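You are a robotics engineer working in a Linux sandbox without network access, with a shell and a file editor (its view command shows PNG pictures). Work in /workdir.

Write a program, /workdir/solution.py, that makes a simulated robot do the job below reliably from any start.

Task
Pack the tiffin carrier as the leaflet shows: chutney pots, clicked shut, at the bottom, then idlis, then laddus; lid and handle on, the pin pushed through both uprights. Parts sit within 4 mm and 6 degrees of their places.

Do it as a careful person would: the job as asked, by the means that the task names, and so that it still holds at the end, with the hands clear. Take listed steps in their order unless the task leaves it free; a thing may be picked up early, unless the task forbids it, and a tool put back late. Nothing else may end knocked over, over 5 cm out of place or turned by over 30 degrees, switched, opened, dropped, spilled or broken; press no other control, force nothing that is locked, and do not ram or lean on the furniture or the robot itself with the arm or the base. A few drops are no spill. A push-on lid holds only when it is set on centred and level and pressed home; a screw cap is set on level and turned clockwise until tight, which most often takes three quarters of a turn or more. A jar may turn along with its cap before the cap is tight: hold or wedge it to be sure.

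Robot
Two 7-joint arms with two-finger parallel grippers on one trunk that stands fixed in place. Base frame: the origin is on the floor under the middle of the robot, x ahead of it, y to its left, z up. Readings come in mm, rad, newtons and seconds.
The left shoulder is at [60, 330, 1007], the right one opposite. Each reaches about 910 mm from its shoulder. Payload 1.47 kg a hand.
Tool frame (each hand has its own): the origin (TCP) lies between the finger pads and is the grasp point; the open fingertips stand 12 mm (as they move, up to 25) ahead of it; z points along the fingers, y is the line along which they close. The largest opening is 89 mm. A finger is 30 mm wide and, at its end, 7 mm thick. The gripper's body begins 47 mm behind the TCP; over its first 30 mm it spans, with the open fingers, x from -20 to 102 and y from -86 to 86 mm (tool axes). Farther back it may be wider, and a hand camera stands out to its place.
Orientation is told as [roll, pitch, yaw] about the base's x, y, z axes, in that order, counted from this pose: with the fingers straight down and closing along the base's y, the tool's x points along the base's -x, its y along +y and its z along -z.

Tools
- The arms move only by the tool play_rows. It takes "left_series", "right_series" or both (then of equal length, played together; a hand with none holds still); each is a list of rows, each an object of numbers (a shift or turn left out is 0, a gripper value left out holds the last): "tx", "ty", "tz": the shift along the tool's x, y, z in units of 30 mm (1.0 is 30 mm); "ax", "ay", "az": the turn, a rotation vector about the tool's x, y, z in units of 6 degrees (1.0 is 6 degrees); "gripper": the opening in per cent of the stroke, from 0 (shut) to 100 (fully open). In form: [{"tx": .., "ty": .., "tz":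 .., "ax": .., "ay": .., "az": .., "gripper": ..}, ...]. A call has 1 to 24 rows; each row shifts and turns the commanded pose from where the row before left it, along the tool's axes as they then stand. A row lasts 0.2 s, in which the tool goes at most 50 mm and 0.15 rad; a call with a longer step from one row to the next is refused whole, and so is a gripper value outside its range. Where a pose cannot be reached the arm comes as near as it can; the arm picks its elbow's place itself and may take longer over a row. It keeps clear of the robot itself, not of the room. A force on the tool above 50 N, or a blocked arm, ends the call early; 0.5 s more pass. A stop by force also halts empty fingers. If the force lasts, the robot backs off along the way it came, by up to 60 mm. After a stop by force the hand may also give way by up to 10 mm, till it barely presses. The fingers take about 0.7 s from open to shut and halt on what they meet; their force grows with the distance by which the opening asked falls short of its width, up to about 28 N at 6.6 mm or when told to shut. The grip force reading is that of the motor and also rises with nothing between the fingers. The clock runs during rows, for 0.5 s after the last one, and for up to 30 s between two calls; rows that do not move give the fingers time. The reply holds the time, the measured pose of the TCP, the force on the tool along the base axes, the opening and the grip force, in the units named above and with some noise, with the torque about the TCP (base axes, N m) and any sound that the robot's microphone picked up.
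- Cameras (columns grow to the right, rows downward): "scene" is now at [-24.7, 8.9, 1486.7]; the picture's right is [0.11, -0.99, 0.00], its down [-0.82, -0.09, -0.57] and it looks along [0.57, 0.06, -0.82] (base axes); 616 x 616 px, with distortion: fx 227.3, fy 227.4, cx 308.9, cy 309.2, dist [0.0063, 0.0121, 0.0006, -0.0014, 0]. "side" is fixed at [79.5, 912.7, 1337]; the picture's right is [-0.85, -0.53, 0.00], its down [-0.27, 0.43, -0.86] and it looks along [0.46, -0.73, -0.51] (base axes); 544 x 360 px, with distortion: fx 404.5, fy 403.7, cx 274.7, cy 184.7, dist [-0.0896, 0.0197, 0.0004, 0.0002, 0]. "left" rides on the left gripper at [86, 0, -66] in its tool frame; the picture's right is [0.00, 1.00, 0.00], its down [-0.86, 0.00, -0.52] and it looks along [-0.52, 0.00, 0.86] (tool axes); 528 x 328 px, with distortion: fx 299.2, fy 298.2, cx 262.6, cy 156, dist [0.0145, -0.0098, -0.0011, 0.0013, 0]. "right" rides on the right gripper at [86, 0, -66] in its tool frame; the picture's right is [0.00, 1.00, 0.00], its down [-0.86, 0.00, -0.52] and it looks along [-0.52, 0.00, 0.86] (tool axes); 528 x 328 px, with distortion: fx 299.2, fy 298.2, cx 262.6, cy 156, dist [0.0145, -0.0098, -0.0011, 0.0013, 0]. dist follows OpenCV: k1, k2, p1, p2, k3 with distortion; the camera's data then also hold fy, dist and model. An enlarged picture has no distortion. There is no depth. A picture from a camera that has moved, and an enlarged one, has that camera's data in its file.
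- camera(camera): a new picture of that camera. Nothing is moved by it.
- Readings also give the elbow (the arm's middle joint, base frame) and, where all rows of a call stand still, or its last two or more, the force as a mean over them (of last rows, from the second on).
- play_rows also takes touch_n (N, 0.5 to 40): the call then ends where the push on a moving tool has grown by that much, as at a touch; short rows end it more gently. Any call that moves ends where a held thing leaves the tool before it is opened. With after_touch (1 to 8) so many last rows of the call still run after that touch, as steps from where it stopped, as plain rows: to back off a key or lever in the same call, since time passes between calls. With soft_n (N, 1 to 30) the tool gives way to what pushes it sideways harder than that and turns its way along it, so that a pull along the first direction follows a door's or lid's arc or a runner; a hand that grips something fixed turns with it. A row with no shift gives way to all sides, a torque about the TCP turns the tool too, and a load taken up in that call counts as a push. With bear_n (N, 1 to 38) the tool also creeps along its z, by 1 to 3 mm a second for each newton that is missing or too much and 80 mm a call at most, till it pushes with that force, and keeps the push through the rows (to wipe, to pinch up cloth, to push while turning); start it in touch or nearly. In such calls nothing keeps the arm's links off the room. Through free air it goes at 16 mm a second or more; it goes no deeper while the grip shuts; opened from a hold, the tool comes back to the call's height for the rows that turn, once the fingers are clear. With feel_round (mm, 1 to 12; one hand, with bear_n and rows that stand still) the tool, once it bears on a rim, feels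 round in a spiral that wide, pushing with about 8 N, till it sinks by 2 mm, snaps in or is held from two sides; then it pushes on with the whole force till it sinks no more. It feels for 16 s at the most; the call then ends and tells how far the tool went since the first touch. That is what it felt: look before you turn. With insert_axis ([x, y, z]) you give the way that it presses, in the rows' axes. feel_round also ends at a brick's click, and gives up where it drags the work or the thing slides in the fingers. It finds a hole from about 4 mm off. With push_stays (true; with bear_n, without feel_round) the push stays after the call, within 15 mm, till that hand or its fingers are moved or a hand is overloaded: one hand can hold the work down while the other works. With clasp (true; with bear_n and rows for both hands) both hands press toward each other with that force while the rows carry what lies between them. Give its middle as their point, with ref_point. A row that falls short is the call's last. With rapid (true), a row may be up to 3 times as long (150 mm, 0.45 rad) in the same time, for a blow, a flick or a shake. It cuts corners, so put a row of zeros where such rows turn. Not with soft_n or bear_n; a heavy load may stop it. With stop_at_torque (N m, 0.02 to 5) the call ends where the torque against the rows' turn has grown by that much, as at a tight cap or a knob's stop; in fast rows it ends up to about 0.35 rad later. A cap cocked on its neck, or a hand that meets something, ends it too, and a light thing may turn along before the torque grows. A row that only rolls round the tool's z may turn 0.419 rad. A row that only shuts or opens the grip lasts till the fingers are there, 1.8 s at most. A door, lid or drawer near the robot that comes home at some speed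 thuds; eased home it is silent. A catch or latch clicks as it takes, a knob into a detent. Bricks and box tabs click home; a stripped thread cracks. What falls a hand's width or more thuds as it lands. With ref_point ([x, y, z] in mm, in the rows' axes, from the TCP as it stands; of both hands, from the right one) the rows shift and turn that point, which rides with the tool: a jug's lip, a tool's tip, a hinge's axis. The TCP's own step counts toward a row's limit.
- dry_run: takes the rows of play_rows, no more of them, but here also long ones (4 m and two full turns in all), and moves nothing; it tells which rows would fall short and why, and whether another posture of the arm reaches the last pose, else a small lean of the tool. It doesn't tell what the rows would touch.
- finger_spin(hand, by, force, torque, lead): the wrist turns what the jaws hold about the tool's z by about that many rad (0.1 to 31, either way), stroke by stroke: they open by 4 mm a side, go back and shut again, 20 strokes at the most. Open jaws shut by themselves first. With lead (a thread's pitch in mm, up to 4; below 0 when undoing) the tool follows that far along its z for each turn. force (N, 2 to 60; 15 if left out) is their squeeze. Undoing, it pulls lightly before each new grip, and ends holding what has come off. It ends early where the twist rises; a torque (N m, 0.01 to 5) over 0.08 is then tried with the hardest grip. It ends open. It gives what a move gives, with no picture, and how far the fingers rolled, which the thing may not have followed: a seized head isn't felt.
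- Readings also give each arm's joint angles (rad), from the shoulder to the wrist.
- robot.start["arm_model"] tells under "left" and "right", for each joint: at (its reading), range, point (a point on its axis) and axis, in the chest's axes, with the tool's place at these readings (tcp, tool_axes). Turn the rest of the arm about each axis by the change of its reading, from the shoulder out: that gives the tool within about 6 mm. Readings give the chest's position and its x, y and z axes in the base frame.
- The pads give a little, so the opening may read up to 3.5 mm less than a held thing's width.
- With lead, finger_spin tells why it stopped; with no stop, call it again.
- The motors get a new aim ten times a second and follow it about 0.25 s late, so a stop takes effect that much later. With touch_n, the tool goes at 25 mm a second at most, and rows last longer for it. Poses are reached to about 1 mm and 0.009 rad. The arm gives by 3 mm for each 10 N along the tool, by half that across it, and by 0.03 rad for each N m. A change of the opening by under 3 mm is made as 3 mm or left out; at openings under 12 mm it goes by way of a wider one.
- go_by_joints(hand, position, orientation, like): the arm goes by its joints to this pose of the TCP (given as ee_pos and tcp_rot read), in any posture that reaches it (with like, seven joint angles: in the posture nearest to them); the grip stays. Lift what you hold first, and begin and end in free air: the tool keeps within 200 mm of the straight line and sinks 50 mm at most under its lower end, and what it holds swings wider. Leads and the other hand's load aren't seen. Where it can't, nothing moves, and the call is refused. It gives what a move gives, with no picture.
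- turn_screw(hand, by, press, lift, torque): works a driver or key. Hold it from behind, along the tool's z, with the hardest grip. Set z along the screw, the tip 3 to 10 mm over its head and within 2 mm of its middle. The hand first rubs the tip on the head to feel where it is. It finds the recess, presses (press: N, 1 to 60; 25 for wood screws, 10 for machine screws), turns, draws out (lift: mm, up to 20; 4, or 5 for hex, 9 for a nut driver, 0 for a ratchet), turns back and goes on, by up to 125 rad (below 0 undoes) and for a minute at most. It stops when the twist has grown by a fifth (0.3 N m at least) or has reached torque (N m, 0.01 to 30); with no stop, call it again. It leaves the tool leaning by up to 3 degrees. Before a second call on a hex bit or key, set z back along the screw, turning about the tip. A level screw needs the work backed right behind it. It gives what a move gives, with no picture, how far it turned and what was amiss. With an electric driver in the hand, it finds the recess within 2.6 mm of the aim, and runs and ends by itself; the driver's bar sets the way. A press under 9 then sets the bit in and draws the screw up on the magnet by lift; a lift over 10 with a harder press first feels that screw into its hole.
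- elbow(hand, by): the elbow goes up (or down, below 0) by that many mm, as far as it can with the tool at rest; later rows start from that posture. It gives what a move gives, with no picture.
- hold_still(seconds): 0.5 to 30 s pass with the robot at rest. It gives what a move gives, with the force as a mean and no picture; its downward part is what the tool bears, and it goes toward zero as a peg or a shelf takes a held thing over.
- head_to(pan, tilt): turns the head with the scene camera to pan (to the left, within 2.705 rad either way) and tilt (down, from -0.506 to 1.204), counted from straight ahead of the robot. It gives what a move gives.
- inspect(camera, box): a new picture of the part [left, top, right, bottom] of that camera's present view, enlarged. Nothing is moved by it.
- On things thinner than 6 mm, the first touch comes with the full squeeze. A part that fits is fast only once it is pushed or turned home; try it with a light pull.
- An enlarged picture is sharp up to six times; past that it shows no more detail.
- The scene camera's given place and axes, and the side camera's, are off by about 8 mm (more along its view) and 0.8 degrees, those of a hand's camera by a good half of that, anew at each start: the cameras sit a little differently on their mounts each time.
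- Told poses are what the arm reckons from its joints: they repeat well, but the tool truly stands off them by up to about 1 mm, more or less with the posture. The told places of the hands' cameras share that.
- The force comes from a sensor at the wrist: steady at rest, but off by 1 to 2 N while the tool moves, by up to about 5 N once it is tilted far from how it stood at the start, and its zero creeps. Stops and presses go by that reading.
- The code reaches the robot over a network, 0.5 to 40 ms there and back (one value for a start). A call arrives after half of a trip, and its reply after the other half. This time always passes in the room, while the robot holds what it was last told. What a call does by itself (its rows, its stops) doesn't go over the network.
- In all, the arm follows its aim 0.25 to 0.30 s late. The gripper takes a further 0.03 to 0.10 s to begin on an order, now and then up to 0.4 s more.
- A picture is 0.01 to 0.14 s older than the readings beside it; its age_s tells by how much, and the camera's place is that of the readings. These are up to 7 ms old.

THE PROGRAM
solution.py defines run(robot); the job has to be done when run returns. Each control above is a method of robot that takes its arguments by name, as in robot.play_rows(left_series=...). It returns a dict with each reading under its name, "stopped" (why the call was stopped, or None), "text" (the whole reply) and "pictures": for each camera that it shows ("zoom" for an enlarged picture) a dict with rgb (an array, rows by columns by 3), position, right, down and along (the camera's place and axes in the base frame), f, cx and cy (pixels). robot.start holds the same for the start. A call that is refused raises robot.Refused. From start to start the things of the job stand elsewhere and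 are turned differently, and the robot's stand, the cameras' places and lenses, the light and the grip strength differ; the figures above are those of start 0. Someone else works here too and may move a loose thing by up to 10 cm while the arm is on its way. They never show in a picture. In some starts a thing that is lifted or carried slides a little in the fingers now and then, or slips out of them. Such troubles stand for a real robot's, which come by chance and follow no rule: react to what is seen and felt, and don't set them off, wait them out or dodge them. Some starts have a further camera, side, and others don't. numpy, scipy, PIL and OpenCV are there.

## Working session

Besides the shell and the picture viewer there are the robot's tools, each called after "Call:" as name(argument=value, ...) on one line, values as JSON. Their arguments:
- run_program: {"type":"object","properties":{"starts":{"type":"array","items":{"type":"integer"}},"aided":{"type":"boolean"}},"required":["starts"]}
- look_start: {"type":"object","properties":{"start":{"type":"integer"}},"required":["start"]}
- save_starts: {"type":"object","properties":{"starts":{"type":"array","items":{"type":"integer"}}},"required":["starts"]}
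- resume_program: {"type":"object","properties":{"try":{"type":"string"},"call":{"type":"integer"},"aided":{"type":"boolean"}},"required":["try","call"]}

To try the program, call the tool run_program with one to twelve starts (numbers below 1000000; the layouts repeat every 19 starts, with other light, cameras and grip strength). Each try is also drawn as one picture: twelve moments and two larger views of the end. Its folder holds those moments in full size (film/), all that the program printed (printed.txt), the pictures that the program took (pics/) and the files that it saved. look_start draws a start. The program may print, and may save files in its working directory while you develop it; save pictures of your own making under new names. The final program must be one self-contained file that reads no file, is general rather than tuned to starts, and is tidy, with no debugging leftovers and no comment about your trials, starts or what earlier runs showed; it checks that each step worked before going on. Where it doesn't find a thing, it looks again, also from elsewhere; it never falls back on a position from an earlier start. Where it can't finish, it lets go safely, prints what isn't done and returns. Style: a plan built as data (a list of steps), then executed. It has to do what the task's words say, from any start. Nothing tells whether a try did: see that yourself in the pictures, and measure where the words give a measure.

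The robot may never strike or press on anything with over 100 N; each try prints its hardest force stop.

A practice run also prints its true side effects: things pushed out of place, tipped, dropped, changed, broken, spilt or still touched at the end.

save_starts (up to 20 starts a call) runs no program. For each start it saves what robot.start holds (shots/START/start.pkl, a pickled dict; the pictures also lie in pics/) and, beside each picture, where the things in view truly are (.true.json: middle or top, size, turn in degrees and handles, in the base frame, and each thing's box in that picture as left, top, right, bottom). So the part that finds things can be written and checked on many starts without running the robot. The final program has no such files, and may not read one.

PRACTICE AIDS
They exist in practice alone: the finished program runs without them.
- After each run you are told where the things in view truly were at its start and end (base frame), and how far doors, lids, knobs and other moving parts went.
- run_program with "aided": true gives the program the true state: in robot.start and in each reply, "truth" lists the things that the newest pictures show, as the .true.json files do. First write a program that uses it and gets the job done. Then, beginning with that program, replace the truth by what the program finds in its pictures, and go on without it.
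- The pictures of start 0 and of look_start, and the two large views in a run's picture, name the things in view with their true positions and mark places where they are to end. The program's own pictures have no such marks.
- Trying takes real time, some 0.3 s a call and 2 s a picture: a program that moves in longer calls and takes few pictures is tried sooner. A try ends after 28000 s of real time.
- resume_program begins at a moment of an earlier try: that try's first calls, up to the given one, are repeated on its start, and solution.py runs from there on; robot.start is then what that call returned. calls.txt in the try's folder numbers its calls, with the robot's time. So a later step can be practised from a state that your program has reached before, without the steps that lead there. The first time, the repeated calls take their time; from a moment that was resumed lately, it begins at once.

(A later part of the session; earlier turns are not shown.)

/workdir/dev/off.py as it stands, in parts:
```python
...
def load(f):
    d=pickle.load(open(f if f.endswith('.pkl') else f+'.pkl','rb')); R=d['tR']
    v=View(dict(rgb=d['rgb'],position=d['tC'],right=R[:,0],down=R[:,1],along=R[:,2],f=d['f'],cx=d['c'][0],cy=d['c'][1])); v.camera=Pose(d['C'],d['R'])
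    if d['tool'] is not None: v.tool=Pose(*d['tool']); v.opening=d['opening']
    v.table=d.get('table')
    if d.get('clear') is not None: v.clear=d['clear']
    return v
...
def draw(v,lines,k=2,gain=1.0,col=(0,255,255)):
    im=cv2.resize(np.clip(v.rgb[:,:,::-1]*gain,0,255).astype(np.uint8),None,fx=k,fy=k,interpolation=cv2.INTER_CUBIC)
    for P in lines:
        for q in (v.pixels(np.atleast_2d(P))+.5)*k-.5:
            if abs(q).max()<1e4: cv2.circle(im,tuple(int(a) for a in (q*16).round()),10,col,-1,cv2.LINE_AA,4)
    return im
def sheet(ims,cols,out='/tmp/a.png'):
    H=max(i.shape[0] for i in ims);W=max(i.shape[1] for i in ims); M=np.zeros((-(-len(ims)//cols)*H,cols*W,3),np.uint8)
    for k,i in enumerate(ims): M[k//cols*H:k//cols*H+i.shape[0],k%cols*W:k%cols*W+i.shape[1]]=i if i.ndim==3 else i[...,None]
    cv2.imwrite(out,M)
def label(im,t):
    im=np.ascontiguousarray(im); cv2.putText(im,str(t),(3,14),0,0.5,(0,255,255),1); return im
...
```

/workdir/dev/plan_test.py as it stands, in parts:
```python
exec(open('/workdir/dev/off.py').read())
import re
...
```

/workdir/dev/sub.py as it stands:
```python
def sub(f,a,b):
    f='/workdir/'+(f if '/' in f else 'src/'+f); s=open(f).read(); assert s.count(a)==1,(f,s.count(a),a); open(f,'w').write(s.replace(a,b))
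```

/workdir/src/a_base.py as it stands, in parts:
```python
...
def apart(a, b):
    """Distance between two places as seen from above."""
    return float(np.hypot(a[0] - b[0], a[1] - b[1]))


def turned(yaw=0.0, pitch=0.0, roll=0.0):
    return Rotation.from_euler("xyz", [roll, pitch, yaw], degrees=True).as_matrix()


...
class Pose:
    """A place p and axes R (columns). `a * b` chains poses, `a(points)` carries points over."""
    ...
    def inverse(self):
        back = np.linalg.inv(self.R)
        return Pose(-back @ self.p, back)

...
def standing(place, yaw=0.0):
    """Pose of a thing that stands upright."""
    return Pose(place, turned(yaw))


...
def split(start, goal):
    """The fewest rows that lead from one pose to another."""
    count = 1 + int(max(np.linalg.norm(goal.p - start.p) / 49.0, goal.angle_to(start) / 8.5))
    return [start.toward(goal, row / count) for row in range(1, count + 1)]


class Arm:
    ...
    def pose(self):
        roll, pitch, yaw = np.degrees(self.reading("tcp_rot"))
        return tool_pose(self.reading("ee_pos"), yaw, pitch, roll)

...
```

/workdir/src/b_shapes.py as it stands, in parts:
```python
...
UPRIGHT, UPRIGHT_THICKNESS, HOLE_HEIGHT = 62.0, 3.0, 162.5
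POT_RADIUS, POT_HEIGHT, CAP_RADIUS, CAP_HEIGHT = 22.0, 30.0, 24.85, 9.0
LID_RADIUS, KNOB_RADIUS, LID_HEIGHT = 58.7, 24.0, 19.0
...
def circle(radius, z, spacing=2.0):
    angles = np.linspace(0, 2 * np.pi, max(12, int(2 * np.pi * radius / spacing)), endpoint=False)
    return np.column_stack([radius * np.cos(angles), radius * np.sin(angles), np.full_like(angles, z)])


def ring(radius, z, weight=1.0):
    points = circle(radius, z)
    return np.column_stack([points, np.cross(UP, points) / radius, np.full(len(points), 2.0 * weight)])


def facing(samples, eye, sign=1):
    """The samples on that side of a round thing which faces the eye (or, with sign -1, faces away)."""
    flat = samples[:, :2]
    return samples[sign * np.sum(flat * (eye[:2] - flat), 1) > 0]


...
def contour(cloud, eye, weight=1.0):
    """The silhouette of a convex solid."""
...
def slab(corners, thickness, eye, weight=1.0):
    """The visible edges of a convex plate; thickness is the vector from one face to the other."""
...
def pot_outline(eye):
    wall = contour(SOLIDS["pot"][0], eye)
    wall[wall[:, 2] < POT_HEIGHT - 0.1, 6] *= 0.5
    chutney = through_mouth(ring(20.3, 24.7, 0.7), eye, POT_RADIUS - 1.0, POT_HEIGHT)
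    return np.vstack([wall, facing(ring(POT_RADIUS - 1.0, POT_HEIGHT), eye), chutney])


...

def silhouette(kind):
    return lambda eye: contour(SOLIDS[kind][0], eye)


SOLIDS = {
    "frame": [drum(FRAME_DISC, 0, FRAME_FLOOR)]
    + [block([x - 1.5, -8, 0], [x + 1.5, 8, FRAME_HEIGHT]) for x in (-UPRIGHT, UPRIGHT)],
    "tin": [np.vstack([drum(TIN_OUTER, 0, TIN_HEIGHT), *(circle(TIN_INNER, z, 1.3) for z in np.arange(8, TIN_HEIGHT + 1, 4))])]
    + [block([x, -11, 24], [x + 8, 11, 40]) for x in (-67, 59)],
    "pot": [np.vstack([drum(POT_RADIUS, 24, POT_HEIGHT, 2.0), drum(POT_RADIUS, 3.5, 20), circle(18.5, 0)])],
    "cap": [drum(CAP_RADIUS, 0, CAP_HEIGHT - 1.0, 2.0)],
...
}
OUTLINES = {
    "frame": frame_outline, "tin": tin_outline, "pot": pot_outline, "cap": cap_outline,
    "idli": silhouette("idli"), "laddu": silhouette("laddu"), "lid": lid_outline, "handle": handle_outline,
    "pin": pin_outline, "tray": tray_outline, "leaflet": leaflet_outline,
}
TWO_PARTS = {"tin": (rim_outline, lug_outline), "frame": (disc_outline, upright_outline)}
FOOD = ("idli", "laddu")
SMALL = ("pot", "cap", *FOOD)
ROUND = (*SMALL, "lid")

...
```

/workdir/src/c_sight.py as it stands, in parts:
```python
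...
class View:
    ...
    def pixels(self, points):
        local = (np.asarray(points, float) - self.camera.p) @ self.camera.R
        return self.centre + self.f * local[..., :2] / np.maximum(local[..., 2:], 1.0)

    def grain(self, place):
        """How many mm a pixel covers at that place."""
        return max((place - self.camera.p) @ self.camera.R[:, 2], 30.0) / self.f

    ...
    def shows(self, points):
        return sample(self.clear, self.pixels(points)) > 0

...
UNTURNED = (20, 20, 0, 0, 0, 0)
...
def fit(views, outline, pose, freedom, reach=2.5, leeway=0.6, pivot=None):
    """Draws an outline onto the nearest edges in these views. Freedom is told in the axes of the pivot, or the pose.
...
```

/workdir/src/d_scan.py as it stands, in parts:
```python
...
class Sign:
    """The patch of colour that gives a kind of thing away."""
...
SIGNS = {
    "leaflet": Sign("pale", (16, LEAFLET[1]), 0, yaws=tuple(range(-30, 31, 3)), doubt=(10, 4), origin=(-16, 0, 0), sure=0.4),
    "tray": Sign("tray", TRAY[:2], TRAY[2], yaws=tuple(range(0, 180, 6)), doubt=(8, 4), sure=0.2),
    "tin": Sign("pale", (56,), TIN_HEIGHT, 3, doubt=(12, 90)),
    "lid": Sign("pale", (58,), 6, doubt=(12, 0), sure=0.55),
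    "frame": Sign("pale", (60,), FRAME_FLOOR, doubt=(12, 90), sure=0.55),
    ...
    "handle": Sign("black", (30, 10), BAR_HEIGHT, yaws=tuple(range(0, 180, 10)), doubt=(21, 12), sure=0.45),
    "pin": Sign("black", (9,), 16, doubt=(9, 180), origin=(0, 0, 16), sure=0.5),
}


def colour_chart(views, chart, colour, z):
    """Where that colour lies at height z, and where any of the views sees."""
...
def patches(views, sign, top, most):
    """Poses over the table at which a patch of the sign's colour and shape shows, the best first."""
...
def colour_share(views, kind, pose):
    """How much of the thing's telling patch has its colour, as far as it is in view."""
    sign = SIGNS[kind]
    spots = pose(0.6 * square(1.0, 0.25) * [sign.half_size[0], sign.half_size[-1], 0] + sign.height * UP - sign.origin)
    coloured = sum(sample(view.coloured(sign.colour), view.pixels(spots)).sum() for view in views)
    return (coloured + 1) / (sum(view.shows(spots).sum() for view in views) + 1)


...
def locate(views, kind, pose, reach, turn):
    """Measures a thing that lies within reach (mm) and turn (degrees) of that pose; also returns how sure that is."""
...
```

View /tmp/a.png

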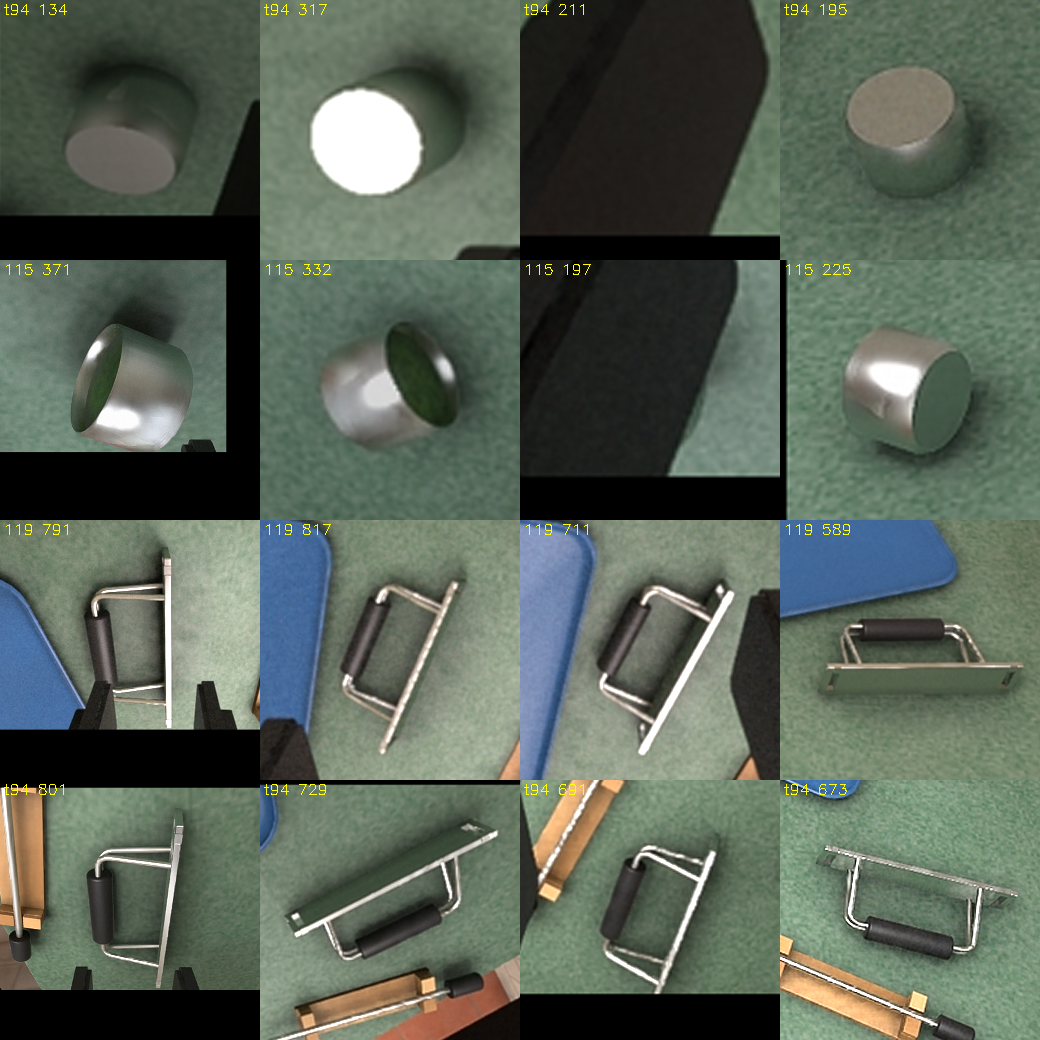

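```bash
cd /workdir; rm -rf /tmp/src_old9; cp -r src /tmp/src_old9; cat dev/sub.py; cat /tmp/s1.py | head -30; cat dev/build.sh
python3 - <<'EOF'
exec(open('/workdir/dev/sub.py').read())
sub('b_shapes.py','''def silhouette(kind):
''','''def upturned_pot_outline(eye):
    wall = contour(SOLIDS["upturned pot"][0], eye, 0.5)
    return np.vstack([wall[wall[:, 2] < POT_HEIGHT - 0.1], ring(POT_FOOT, POT_HEIGHT)])


def tipped_pot_outline(eye):
    lying = FALLEN["tipped pot"][1]
    eye = lying.inverse()(eye)
    wall = contour(SOLIDS["pot"][0], eye)
    end = pot_outline(eye)[len(wall):] if eye[2] > POT_HEIGHT else facing(ring(POT_FOOT, 0.0), eye)[:99 * (eye[2] < 0)]
    return carried(lying, np.vstack([wall, end]))


def tipped_handle_outline(eye):
    lying = FALLEN["tipped handle"][1]
    eye = lying.inverse()(eye)
    plate = slab([[-69, -15, 0], [69, -15, 0], [69, 15, 0], [-69, 15, 0]], [0, 0, 3], eye, 0.6)
    return carried(lying, np.vstack([plate[plate[:, 1] < 14.0], contour(SOLIDS["handle"][1], eye)]))


def silhouette(kind):
''')
sub('b_shapes.py','''def facing(samples''','''def carried(pose, samples):
    return np.column_stack([pose(samples[:, :3]), samples[:, 3:6] @ pose.R.T, samples[:, 6]])


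def facing(samples''')
sub('b_shapes.py','POT_RADIUS, POT_HEIGHT, CAP_RADIUS, CAP_HEIGHT = 22.0, 30.0, 24.85, 9.0','POT_RADIUS, POT_FOOT, POT_HEIGHT, CAP_RADIUS, CAP_HEIGHT = 22.0, 18.5, 30.0, 24.85, 9.0')
sub('b_shapes.py','circle(18.5, 0)','circle(POT_FOOT, 0)')
sub('b_shapes.py','''OUTLINES = {
''','''FALLEN = {                                     # how a thing may lie after a fall: its kind, and its pose then
    "upturned pot": ("pot", Pose([0, 0, POT_HEIGHT], turned(pitch=180))),
    "tipped pot": ("pot", Pose([-POT_HEIGHT / 2, 0, POT_RADIUS], turned(pitch=90))),
    "tipped handle": ("handle", Pose([0, -49.6, 15.3], turned(roll=-97))),
}
SOLIDS.update({form: [pose(cloud) for cloud in SOLIDS[kind]] for form, (kind, pose) in FALLEN.items()})
OUTLINES = {
''')
sub('b_shapes.py','''"leaflet": leaflet_outline,
''','''"leaflet": leaflet_outline,
    "upturned pot": upturned_pot_outline, "tipped pot": tipped_pot_outline, "tipped handle": tipped_handle_outline,
''')
sub('b_shapes.py','''ROUND = (*SMALL, "lid")''','''ROUND = (*SMALL, "lid", "upturned pot")''')
sub('d_scan.py','''origin=(0, 0, 16), sure=0.5),
''','''origin=(0, 0, 16), sure=0.5),
    "upturned pot": Sign("pale", (POT_FOOT,), POT_HEIGHT, 0, sure=0.6),
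    "tipped pot": Sign("pale", (15,), 40, 0, doubt=(12, 180), sure=0.55),
    "tipped handle": Sign("black", (30, 10), 12, 0, yaws=tuple(range(0, 180, 10)), doubt=(9, 180), sure=0.6),
''')
EOF
cat > /tmp/f2.py <<'EOF'
exec(open('/workdir/dev/off.py').read())
import time
np.set_printoptions(precision=1,suppress=True,linewidth=200)
cases=['053_start94','054_start115','054_start119','052_start94']
ims=[]
for run in cases:
    top=pickle.load(open(f'/workdir/runs/{run}/state01.pkl','rb'))['top']; got=[]
    for f in sorted(glob.glob(f'/workdir/runs/{run}/v/*.pkl'))[::-1][:120]:
        d=pickle.load(open(f,'rb')); T=d['truth']
        if not T: continue
        T=T['things'] if isinstance(T,dict) else T
        t=[t for t in T if t['tilt']>30 and 'pin' not in t['name']]
        if not t: continue
        c=np.array(t[0]['centre'],float); v=load(f)
        px=v.pixels(c)
        if not (40<px[0]<v.rgb.shape[1]-40 and 40<px[1]<v.rgb.shape[0]-40) or not v.shows(c[None])[0]: continue
        if any(abs(g[0]-v.grain(c))<0.01 for g in got): continue
        got.append((v.grain(c),f,v,c,t[0]))
    for g,f,v,c,t in got[:6]:
        kind=t['name'].split()[-1]; out=[]; best=None
        for form in [kind]+[a for a,b in FALLEN.items() if b[0]==kind]:
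            t0=time.time(); G=[(i,q) for i,q in enumerate(patches([v],SIGNS[form],top,12)) if apart(q.p,c)<60]
            for i,q in G[:2]:
                p,s=locate([v],form,q,*SIGNS[form].doubt); out.append(f'{form}#{i} d{apart(p.p,q.p):.0f} {(p.p-c)[:2]} y{p.yaw:.0f} S {s:.2f} ({time.time()-t0:.1f}s)')
                if best is None or s>best[0]: best=(s,form,p)
        print(run,f[-7:-4],'head' if v.tool is None else 'hand',round(g,2),t['yaw'],' | '.join(out))
        if best:
            s,form,p=best; im=draw(v,[p(OUTLINES[form](p.inverse()(v.camera.p))[::2,:3])],k=2); px=v.pixels(c)*2; r=2*(95 if kind=='handle' else 45)/g
            U,V=np.meshgrid(np.linspace(-r,r,200),np.linspace(-r,r,200)); ims.append(label(cv2.remap(im,np.float32(px[0]+U),np.float32(px[1]+V),cv2.INTER_LINEAR),f'{f[-7:-4]} {form[:6]} {s:.2f}'))
sheet(ims,6)
EOF
python3 /tmp/f2.py
```

```text
def sub(f,a,b):
    f='/workdir/'+(f if '/' in f else 'src/'+f); s=open(f).read(); assert s.count(a)==1,(f,s.count(a),a); open(f,'w').write(s.replace(a,b))
import re,glob,sys,numpy as np,collections
num=lambda s:np.array([float(x) for x in s.split()])
U=collections.defaultdict(list); F=collections.defaultdict(list)
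for f in sorted(sum((glob.glob(f'runs/{a}/log.txt') for a in sys.argv[1:]),[])):
    last={}; cam=None
    for l in open(f):
        if l.startswith('====='): st=int(l.split()[1])
        m=re.match(r'\d+ PIC (scene|left|right)',l)
        if m: cam=m[1]
        m=re.search(r'fit upright.*sup ([\d.]+) share ([\d.]+) ERR frame \[(.*?)\] (-?\d+)',l)
        if m and float(m[2])>0.25 and float(m[1])>0.32: U['head' if cam=='scene' else 'hand',0 if st<3 else 1 if st<11 else 2 if st<15 else 3].append([*num(m[3])[:2],float(m[4])])
        m=re.search(r'(?i)check (\w+ \w*\s?(pot|cap|idli|laddu) \d) seen \[(.*?)\] TRUE \[(.*?)\]',l)
        if m: last[m[1]]=(m[2],num(m[3])[:2],num(m[4])[:2],f[5:16])
    for k,v in last.items(): F[v[0]].append(v[1:])
np.set_printoptions(precision=1,suppress=True,linewidth=200)
for k in sorted(U): a=np.array(U[k]); print(k,len(a),'mean',a.mean(0),'sd',a.std(0),'p95',np.percentile(abs(a),95,axis=0))
for k,v in F.items():
    s=np.array([x[0] for x in v]); t=np.array([x[1] for x in v]); d=np.linalg.norm(t,axis=1)
    print(k,len(v),'true mean',t.mean(0),'sd',t.std(0),'seen-true sd',(s-t).std(0),'worst',[(round(d[i],1),v[i][2]) for i in np.argsort(-d)[:6]])
#!/bin/bash
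# build.sh [clean | STOP [RESUME]]
cd /workdir
python3 - "$@" <<'P'
import sys,glob
s='\n'.join(open(f).read().rstrip('\n')+'\n\n' for f in sorted(glob.glob('src/*.py'))).rstrip('\n')+'\n'
a=sys.argv[1:]
if a[:1]!=['clean']:
    s+=open('dev/harness.py').read()+f"STOP={a[0] if a else 0}; RESUME={(a[1] if len(a)>1 and a[1]!='-' else None)!r}; DROP={a[2] if len(a)>2 else {}}\n"
compile(s,'s','exec'); open('solution.py','w').write(s); print(s.count('\n'),'lines')
P
053_start94 356 head 1.24 33.0 upturned pot#0 d1 [-0.7  0.9] y0 S 0.59 (0.2s) | tipped pot#0 d2 [-6.3 -2.8] y-140 S 0.47 (0.6s) | tipped pot#1 d18 [-6.3 -2.8] y-140 S 0.47 (1.1s)
053_start94 355 head 1.05 33.0 upturned pot#0 d5 [-1.1  0.5] y0 S 0.47 (0.2s) | tipped pot#2 d3 [-7.3 -3.3] y-163 S 0.35 (0.6s) | tipped pot#3 d17 [-7.3 -3.3] y-163 S 0.35 (1.1s)
053_start94 323 hand 1.01 33.0 upturned pot#0 d0 [-0.9  0.3] y0 S 0.49 (0.1s) | tipped pot#0 d3 [1.1 8.2] y-111 S 0.50 (0.6s)
053_start94 320 hand 1.27 33.0 upturned pot#0 d1 [-1.1  0.7] y0 S 0.61 (0.1s) | tipped pot#0 d4 [5.6 6.5] y-122 S 0.52 (0.6s)
053_start94 283 hand 1.08 33.0 upturned pot#0 d1 [-1.2 -0.5] y0 S 0.58 (0.1s) | tipped pot#0 d4 [ 5.7 -3. ] y144 S 0.42 (0.6s)
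053_start94 166 hand 1.23 33.0 upturned pot#0 d1 [-1.6  0.5] y0 S 0.55 (0.1s) | tipped pot#1 d7 [ 2.9 -6.8] y118 S 0.46 (0.6s) | tipped pot#10 d12 [ 3.2 -7.1] y127 S 0.43 (1.1s)
054_start115 371 hand 0.23 -17.0 upturned pot#0 d1 [-5.3 -5.8] y0 S 0.27 (0.1s) | upturned pot#1 d3 [16.3  2.9] y0 S 0.24 (0.1s) | tipped pot#0 d3 [ 0. -0.] y74 S 0.84 (0.6s) | tipped pot#1 d15 [ 9.5 -1. ] y95 S 0.25 (1.1s)
054_start115 367 hand 1.16 -17.0 pot#0 d7 [ 5.7 24.2] y0 S 0.29 (0.1s) | upturned pot#0 d3 [-0.3 -5.1] y0 S 0.36 (0.1s) | tipped pot#0 d3 [-0.4  0.6] y73 S 0.62 (0.5s)
054_start115 357 head 1.25 -17.0 upturned pot#0 d1 [3.3 5.6] y0 S 0.37 (0.1s) | tipped pot#0 d3 [0.4 0.5] y71 S 0.73 (0.5s) | tipped pot#1 d14 [-4.1  0.8] y-102 S 0.49 (1.0s)
054_start115 356 head 1.08 -17.0 upturned pot#0 d1 [2.8 5.1] y0 S 0.28 (0.1s) | tipped pot#1 d3 [-0.   0.1] y71 S 0.63 (0.5s) | tipped pot#2 d13 [-5.   0.6] y-102 S 0.41 (1.0s)
054_start115 335 hand 1.29 -17.0 upturned pot#0 d1 [ 1.  -1.1] y0 S 0.45 (0.1s) | tipped pot#0 d1 [-0.5  0.7] y74 S 0.65 (0.5s) | tipped pot#1 d14 [-4.   4.1] y-115 S 0.40 (1.0s)
054_start115 309 hand 1.31 -17.0 upturned pot#0 d2 [-1.  -3.5] y0 S 0.36 (0.1s) | tipped pot#0 d1 [0.6 0.6] y74 S 0.67 (0.5s)
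054_start119 821 hand 1.34 -85.0 handle#0 d8 [43.4 -8.5] y108 S 0.33 (0.9s) | handle#1 d13 [ -2.1 -17.8] y98 S 0.42 (0.9s) | tipped handle#0 d4 [21.3  1.2] y-85 S 0.78 (1.1s) | tipped handle#1 d8 [ 3.7 22. ] y108 S 0.34 (1.6s)
054_start119 817 hand 1.28 -85.0 handle#1 d18 [ -3.3 -17.7] y95 S 0.22 (0.8s) | handle#5 d19 [ 7.1 12.9] y138 S 0.15 (0.8s) | tipped handle#1 d2 [20.5  1.4] y-85 S 0.84 (1.1s) | tipped handle#5 d9 [ 22.1 -25.9] y-88 S 0.50 (1.5s)
054_start119 795 head 1.05 -85.0 handle#0 d17 [ 5.8 18.5] y92 S 0.13 (0.9s) | handle#2 d28 [-25.5   3.8] y96 S 0.15 (0.9s) | tipped handle#0 d4 [20.2  4.7] y-84 S 0.81 (1.1s) | tipped handle#2 d12 [ 22.6 -23.6] y-86 S 0.49 (1.5s)
054_start119 791 hand 0.51 -85.0 handle#0 d21 [ -1.2 -21.7] y98 S 0.05 (1.0s) | handle#2 d19 [ -4.2 -22.5] y92 S 0.13 (1.1s) | tipped handle#0 d3 [20.5  2.7] y-85 S 0.59 (1.8s) | tipped handle#2 d3 [-24.1  21.1] y95 S 0.39 (2.6s)
052_start94 880 hand 0.49 80.0 handle#1 d17 [  4.3 -17.5] y85 S 0.03 (1.3s) | handle#5 d23 [32.4 32.2] y17 S 0.02 (1.4s) | tipped handle#0 d4 [-21.2   1.4] y83 S 0.49 (1.7s) | tipped handle#3 d11 [-2.8 37.9] y-119 S 0.21 (2.3s)
052_start94 872 hand 1.02 80.0 handle#0 d13 [ 9.4 15.2] y80 S 0.60 (1.0s) | handle#1 d25 [ 9.5 34. ] y84 S 0.42 (1.1s) | tipped handle#0 d3 [-20.3   3.6] y80 S 0.78 (1.3s) | tipped handle#1 d3 [-14.6  37.9] y80 S 0.74 (1.8s)
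052_start94 868 hand 1.21 80.0 handle#0 d24 [10.3 15. ] y80 S 0.02 (0.8s) | handle#7 d28 [19.7 36.2] y74 S 0.11 (0.8s) | tipped handle#0 d1 [-21.3   3.4] y80 S 0.85 (1.2s) | tipped handle#3 d9 [-25.6 -26.3] y82 S 0.50 (1.6s)
052_start94 864 hand 1.38 80.0 handle#0 d12 [-21.9  17.2] y96 S 0.29 (0.8s) | handle#4 d21 [-20.5  11.5] y94 S 0.28 (0.8s) | tipped handle#0 d2 [-21.3   5.4] y80 S 0.84 (1.1s) | tipped handle#4 d6 [-15.7  35.4] y80 S 0.53 (1.5s)
052_start94 846 head 0.95 80.0 handle#0 d3 [-44.3  16.8] y71 S 0.28 (0.9s) | handle#2 d21 [-45.   -0.2] y88 S 0.22 (0.9s) | tipped handle#0 d1 [-21.6   3.6] y80 S 0.79 (1.1s) | tipped handle#3 d10 [-26.5 -24.9] y80 S 0.56 (1.5s)
052_start94 842 hand 0.52 80.0 handle#2 d22 [12.  19.3] y80 S 0.02 (0.8s) | tipped handle#0 d3 [-21.8   1.8] y80 S 0.40 (1.2s) | tipped handle#3 d13 [-26.8 -23.4] y80 S 0.39 (1.6s)
```

View /tmp/a.png

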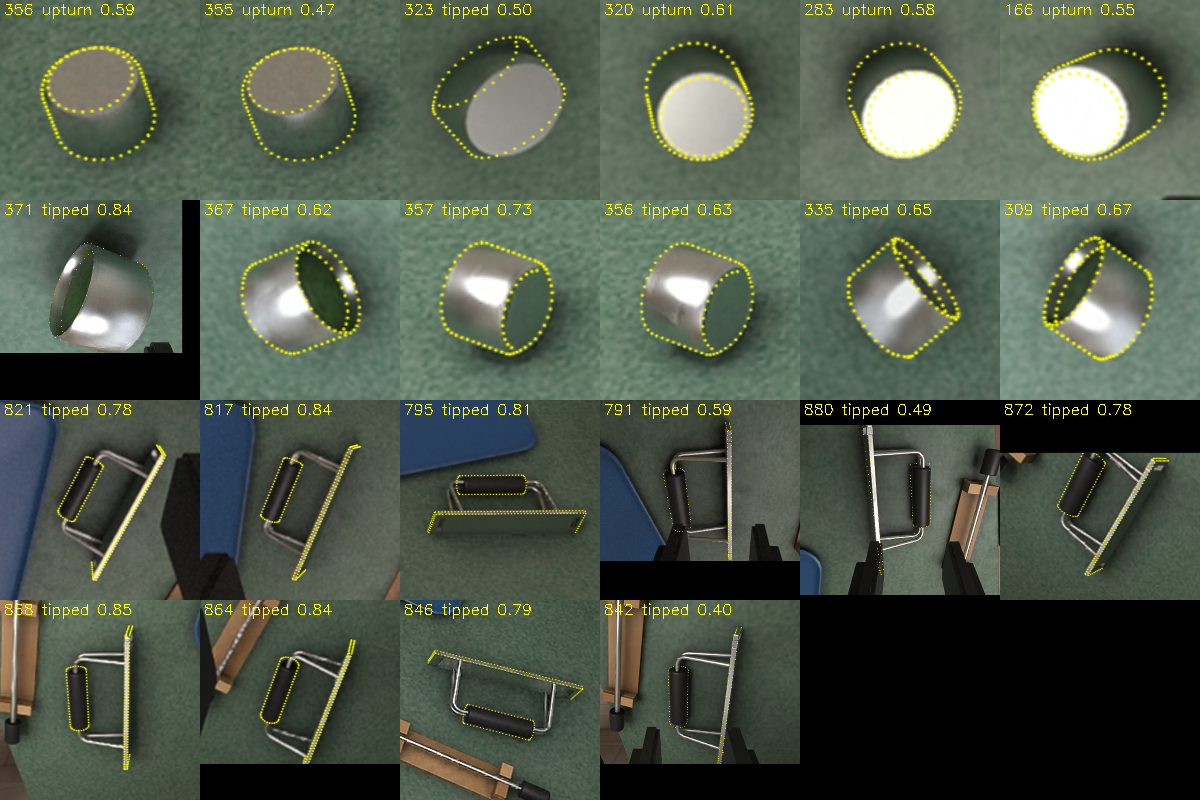

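```bash
cd /workdir; cat > /tmp/f3.py <<'EOF'
exec(open('/workdir/dev/off.py').read())
np.set_printoptions(precision=2,suppress=True,linewidth=200)
V=[load(f'/workdir/runs/053_start94/v/{n}') for n in (356,355,323,320,283,166)]
for r in (18.5,19,19.5,20,20.5,21):
    out=[fit([v],lambda e:ring(r,30),standing([549,341.5,740]),UNTURNED,2.0)[1] for v in V]; print(r,np.array(out))
V=[load(f'/workdir/runs/054_start115/v/{n}') for n in (357,356)]
for r in (18.5,19,19.5,20,20.5,21):
    POT_FOOT=r; print(r,[round(locate([v],'tipped pot',standing([609,360,740],72),6,6)[1],2) for v in V])
ims=[]
for run,n,c,y in (('054_start119',791,[529.5,-298,740],-85),('052_start94',880,[348,-279,740],82),('052_start94',842,[348,-279,740],80)):
    v=load(f'/workdir/runs/{run}/v/{n}'); p,s=locate([v],'tipped handle',standing(c,y),6,6); L=p*FALLEN['tipped handle'][1]
    bar=fit([v],lambda e:contour(SOLIDS['handle'][1],e),L,(3,0,3,0,1,0)); 
    def pl(e):
        a=slab([[-69, -15, 0], [69, -15, 0], [69, 15, 0], [-69, 15, 0]], [0, 0, 3], e, 0.6); return a[a[:,1]<14]
    plate=fit([v],pl,L,(3,0,3,0,1,0))
    print(n,p.p,s,'bar',L.inverse()(bar[0].p),bar[1:],'plate',L.inverse()(plate[0].p),plate[1:],colour_share([v],'tipped handle',p))
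    ims.append(draw(v,[p(OUTLINES['tipped handle'](p.inverse()(v.camera.p))[::2,:3])],k=1.6)[:,100:760])
sheet(ims,2)
EOF
python3 /tmp/f3.py
```

```text
18.5 [0.6  0.5  0.5  0.5  0.43 0.53]
19 [0.76 0.74 0.61 0.71 0.58 0.61]
19.5 [0.83 0.75 1.   1.   1.   1.  ]
20 [0.89 0.75 1.   1.   1.   1.  ]
20.5 [0.92 0.74 1.   1.   1.   1.  ]
21 [0.88 0.55 0.94 1.   1.   1.  ]
18.5 [np.float64(0.73), np.float64(0.63)]
19 [np.float64(0.73), np.float64(0.65)]
19.5 [np.float64(0.74), np.float64(0.64)]
20 [np.float64(0.74), np.float64(0.65)]
20.5 [np.float64(0.75), np.float64(0.65)]
21 [np.float64(0.74), np.float64(0.65)]
791 [ 529.53 -298.29  740.  ] 0.5744472463041747 bar [-1.04  0.   -0.29] (np.float64(0.5070149535683423), np.float64(0.8511266796266382)) plate [0.63 0.   0.13] (np.float64(0.798151262649165), np.float64(0.9673469343884492)) 0.6509511063738567
880 [ 347.22 -279.62  740.  ] 0.5974598658099497 bar [ 0.27  0.   -0.67] (np.float64(0.7201046186408492), np.float64(0.9999999943701849)) plate [-0.    0.    0.52] (np.float64(0.9753931805368578), np.float64(0.5442477849348684)) 0.8267509646532012
842 [ 347.07 -279.09  740.  ] 0.47279155504128517 bar [ 0.31  0.   -1.1 ] (np.float64(0.7010828840684669), np.float64(0.9999999943701849)) plate [0.24 0.   0.34] (np.float64(0.7633572859772958), np.float64(0.730612241584525)) 0.9722186763112138
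```

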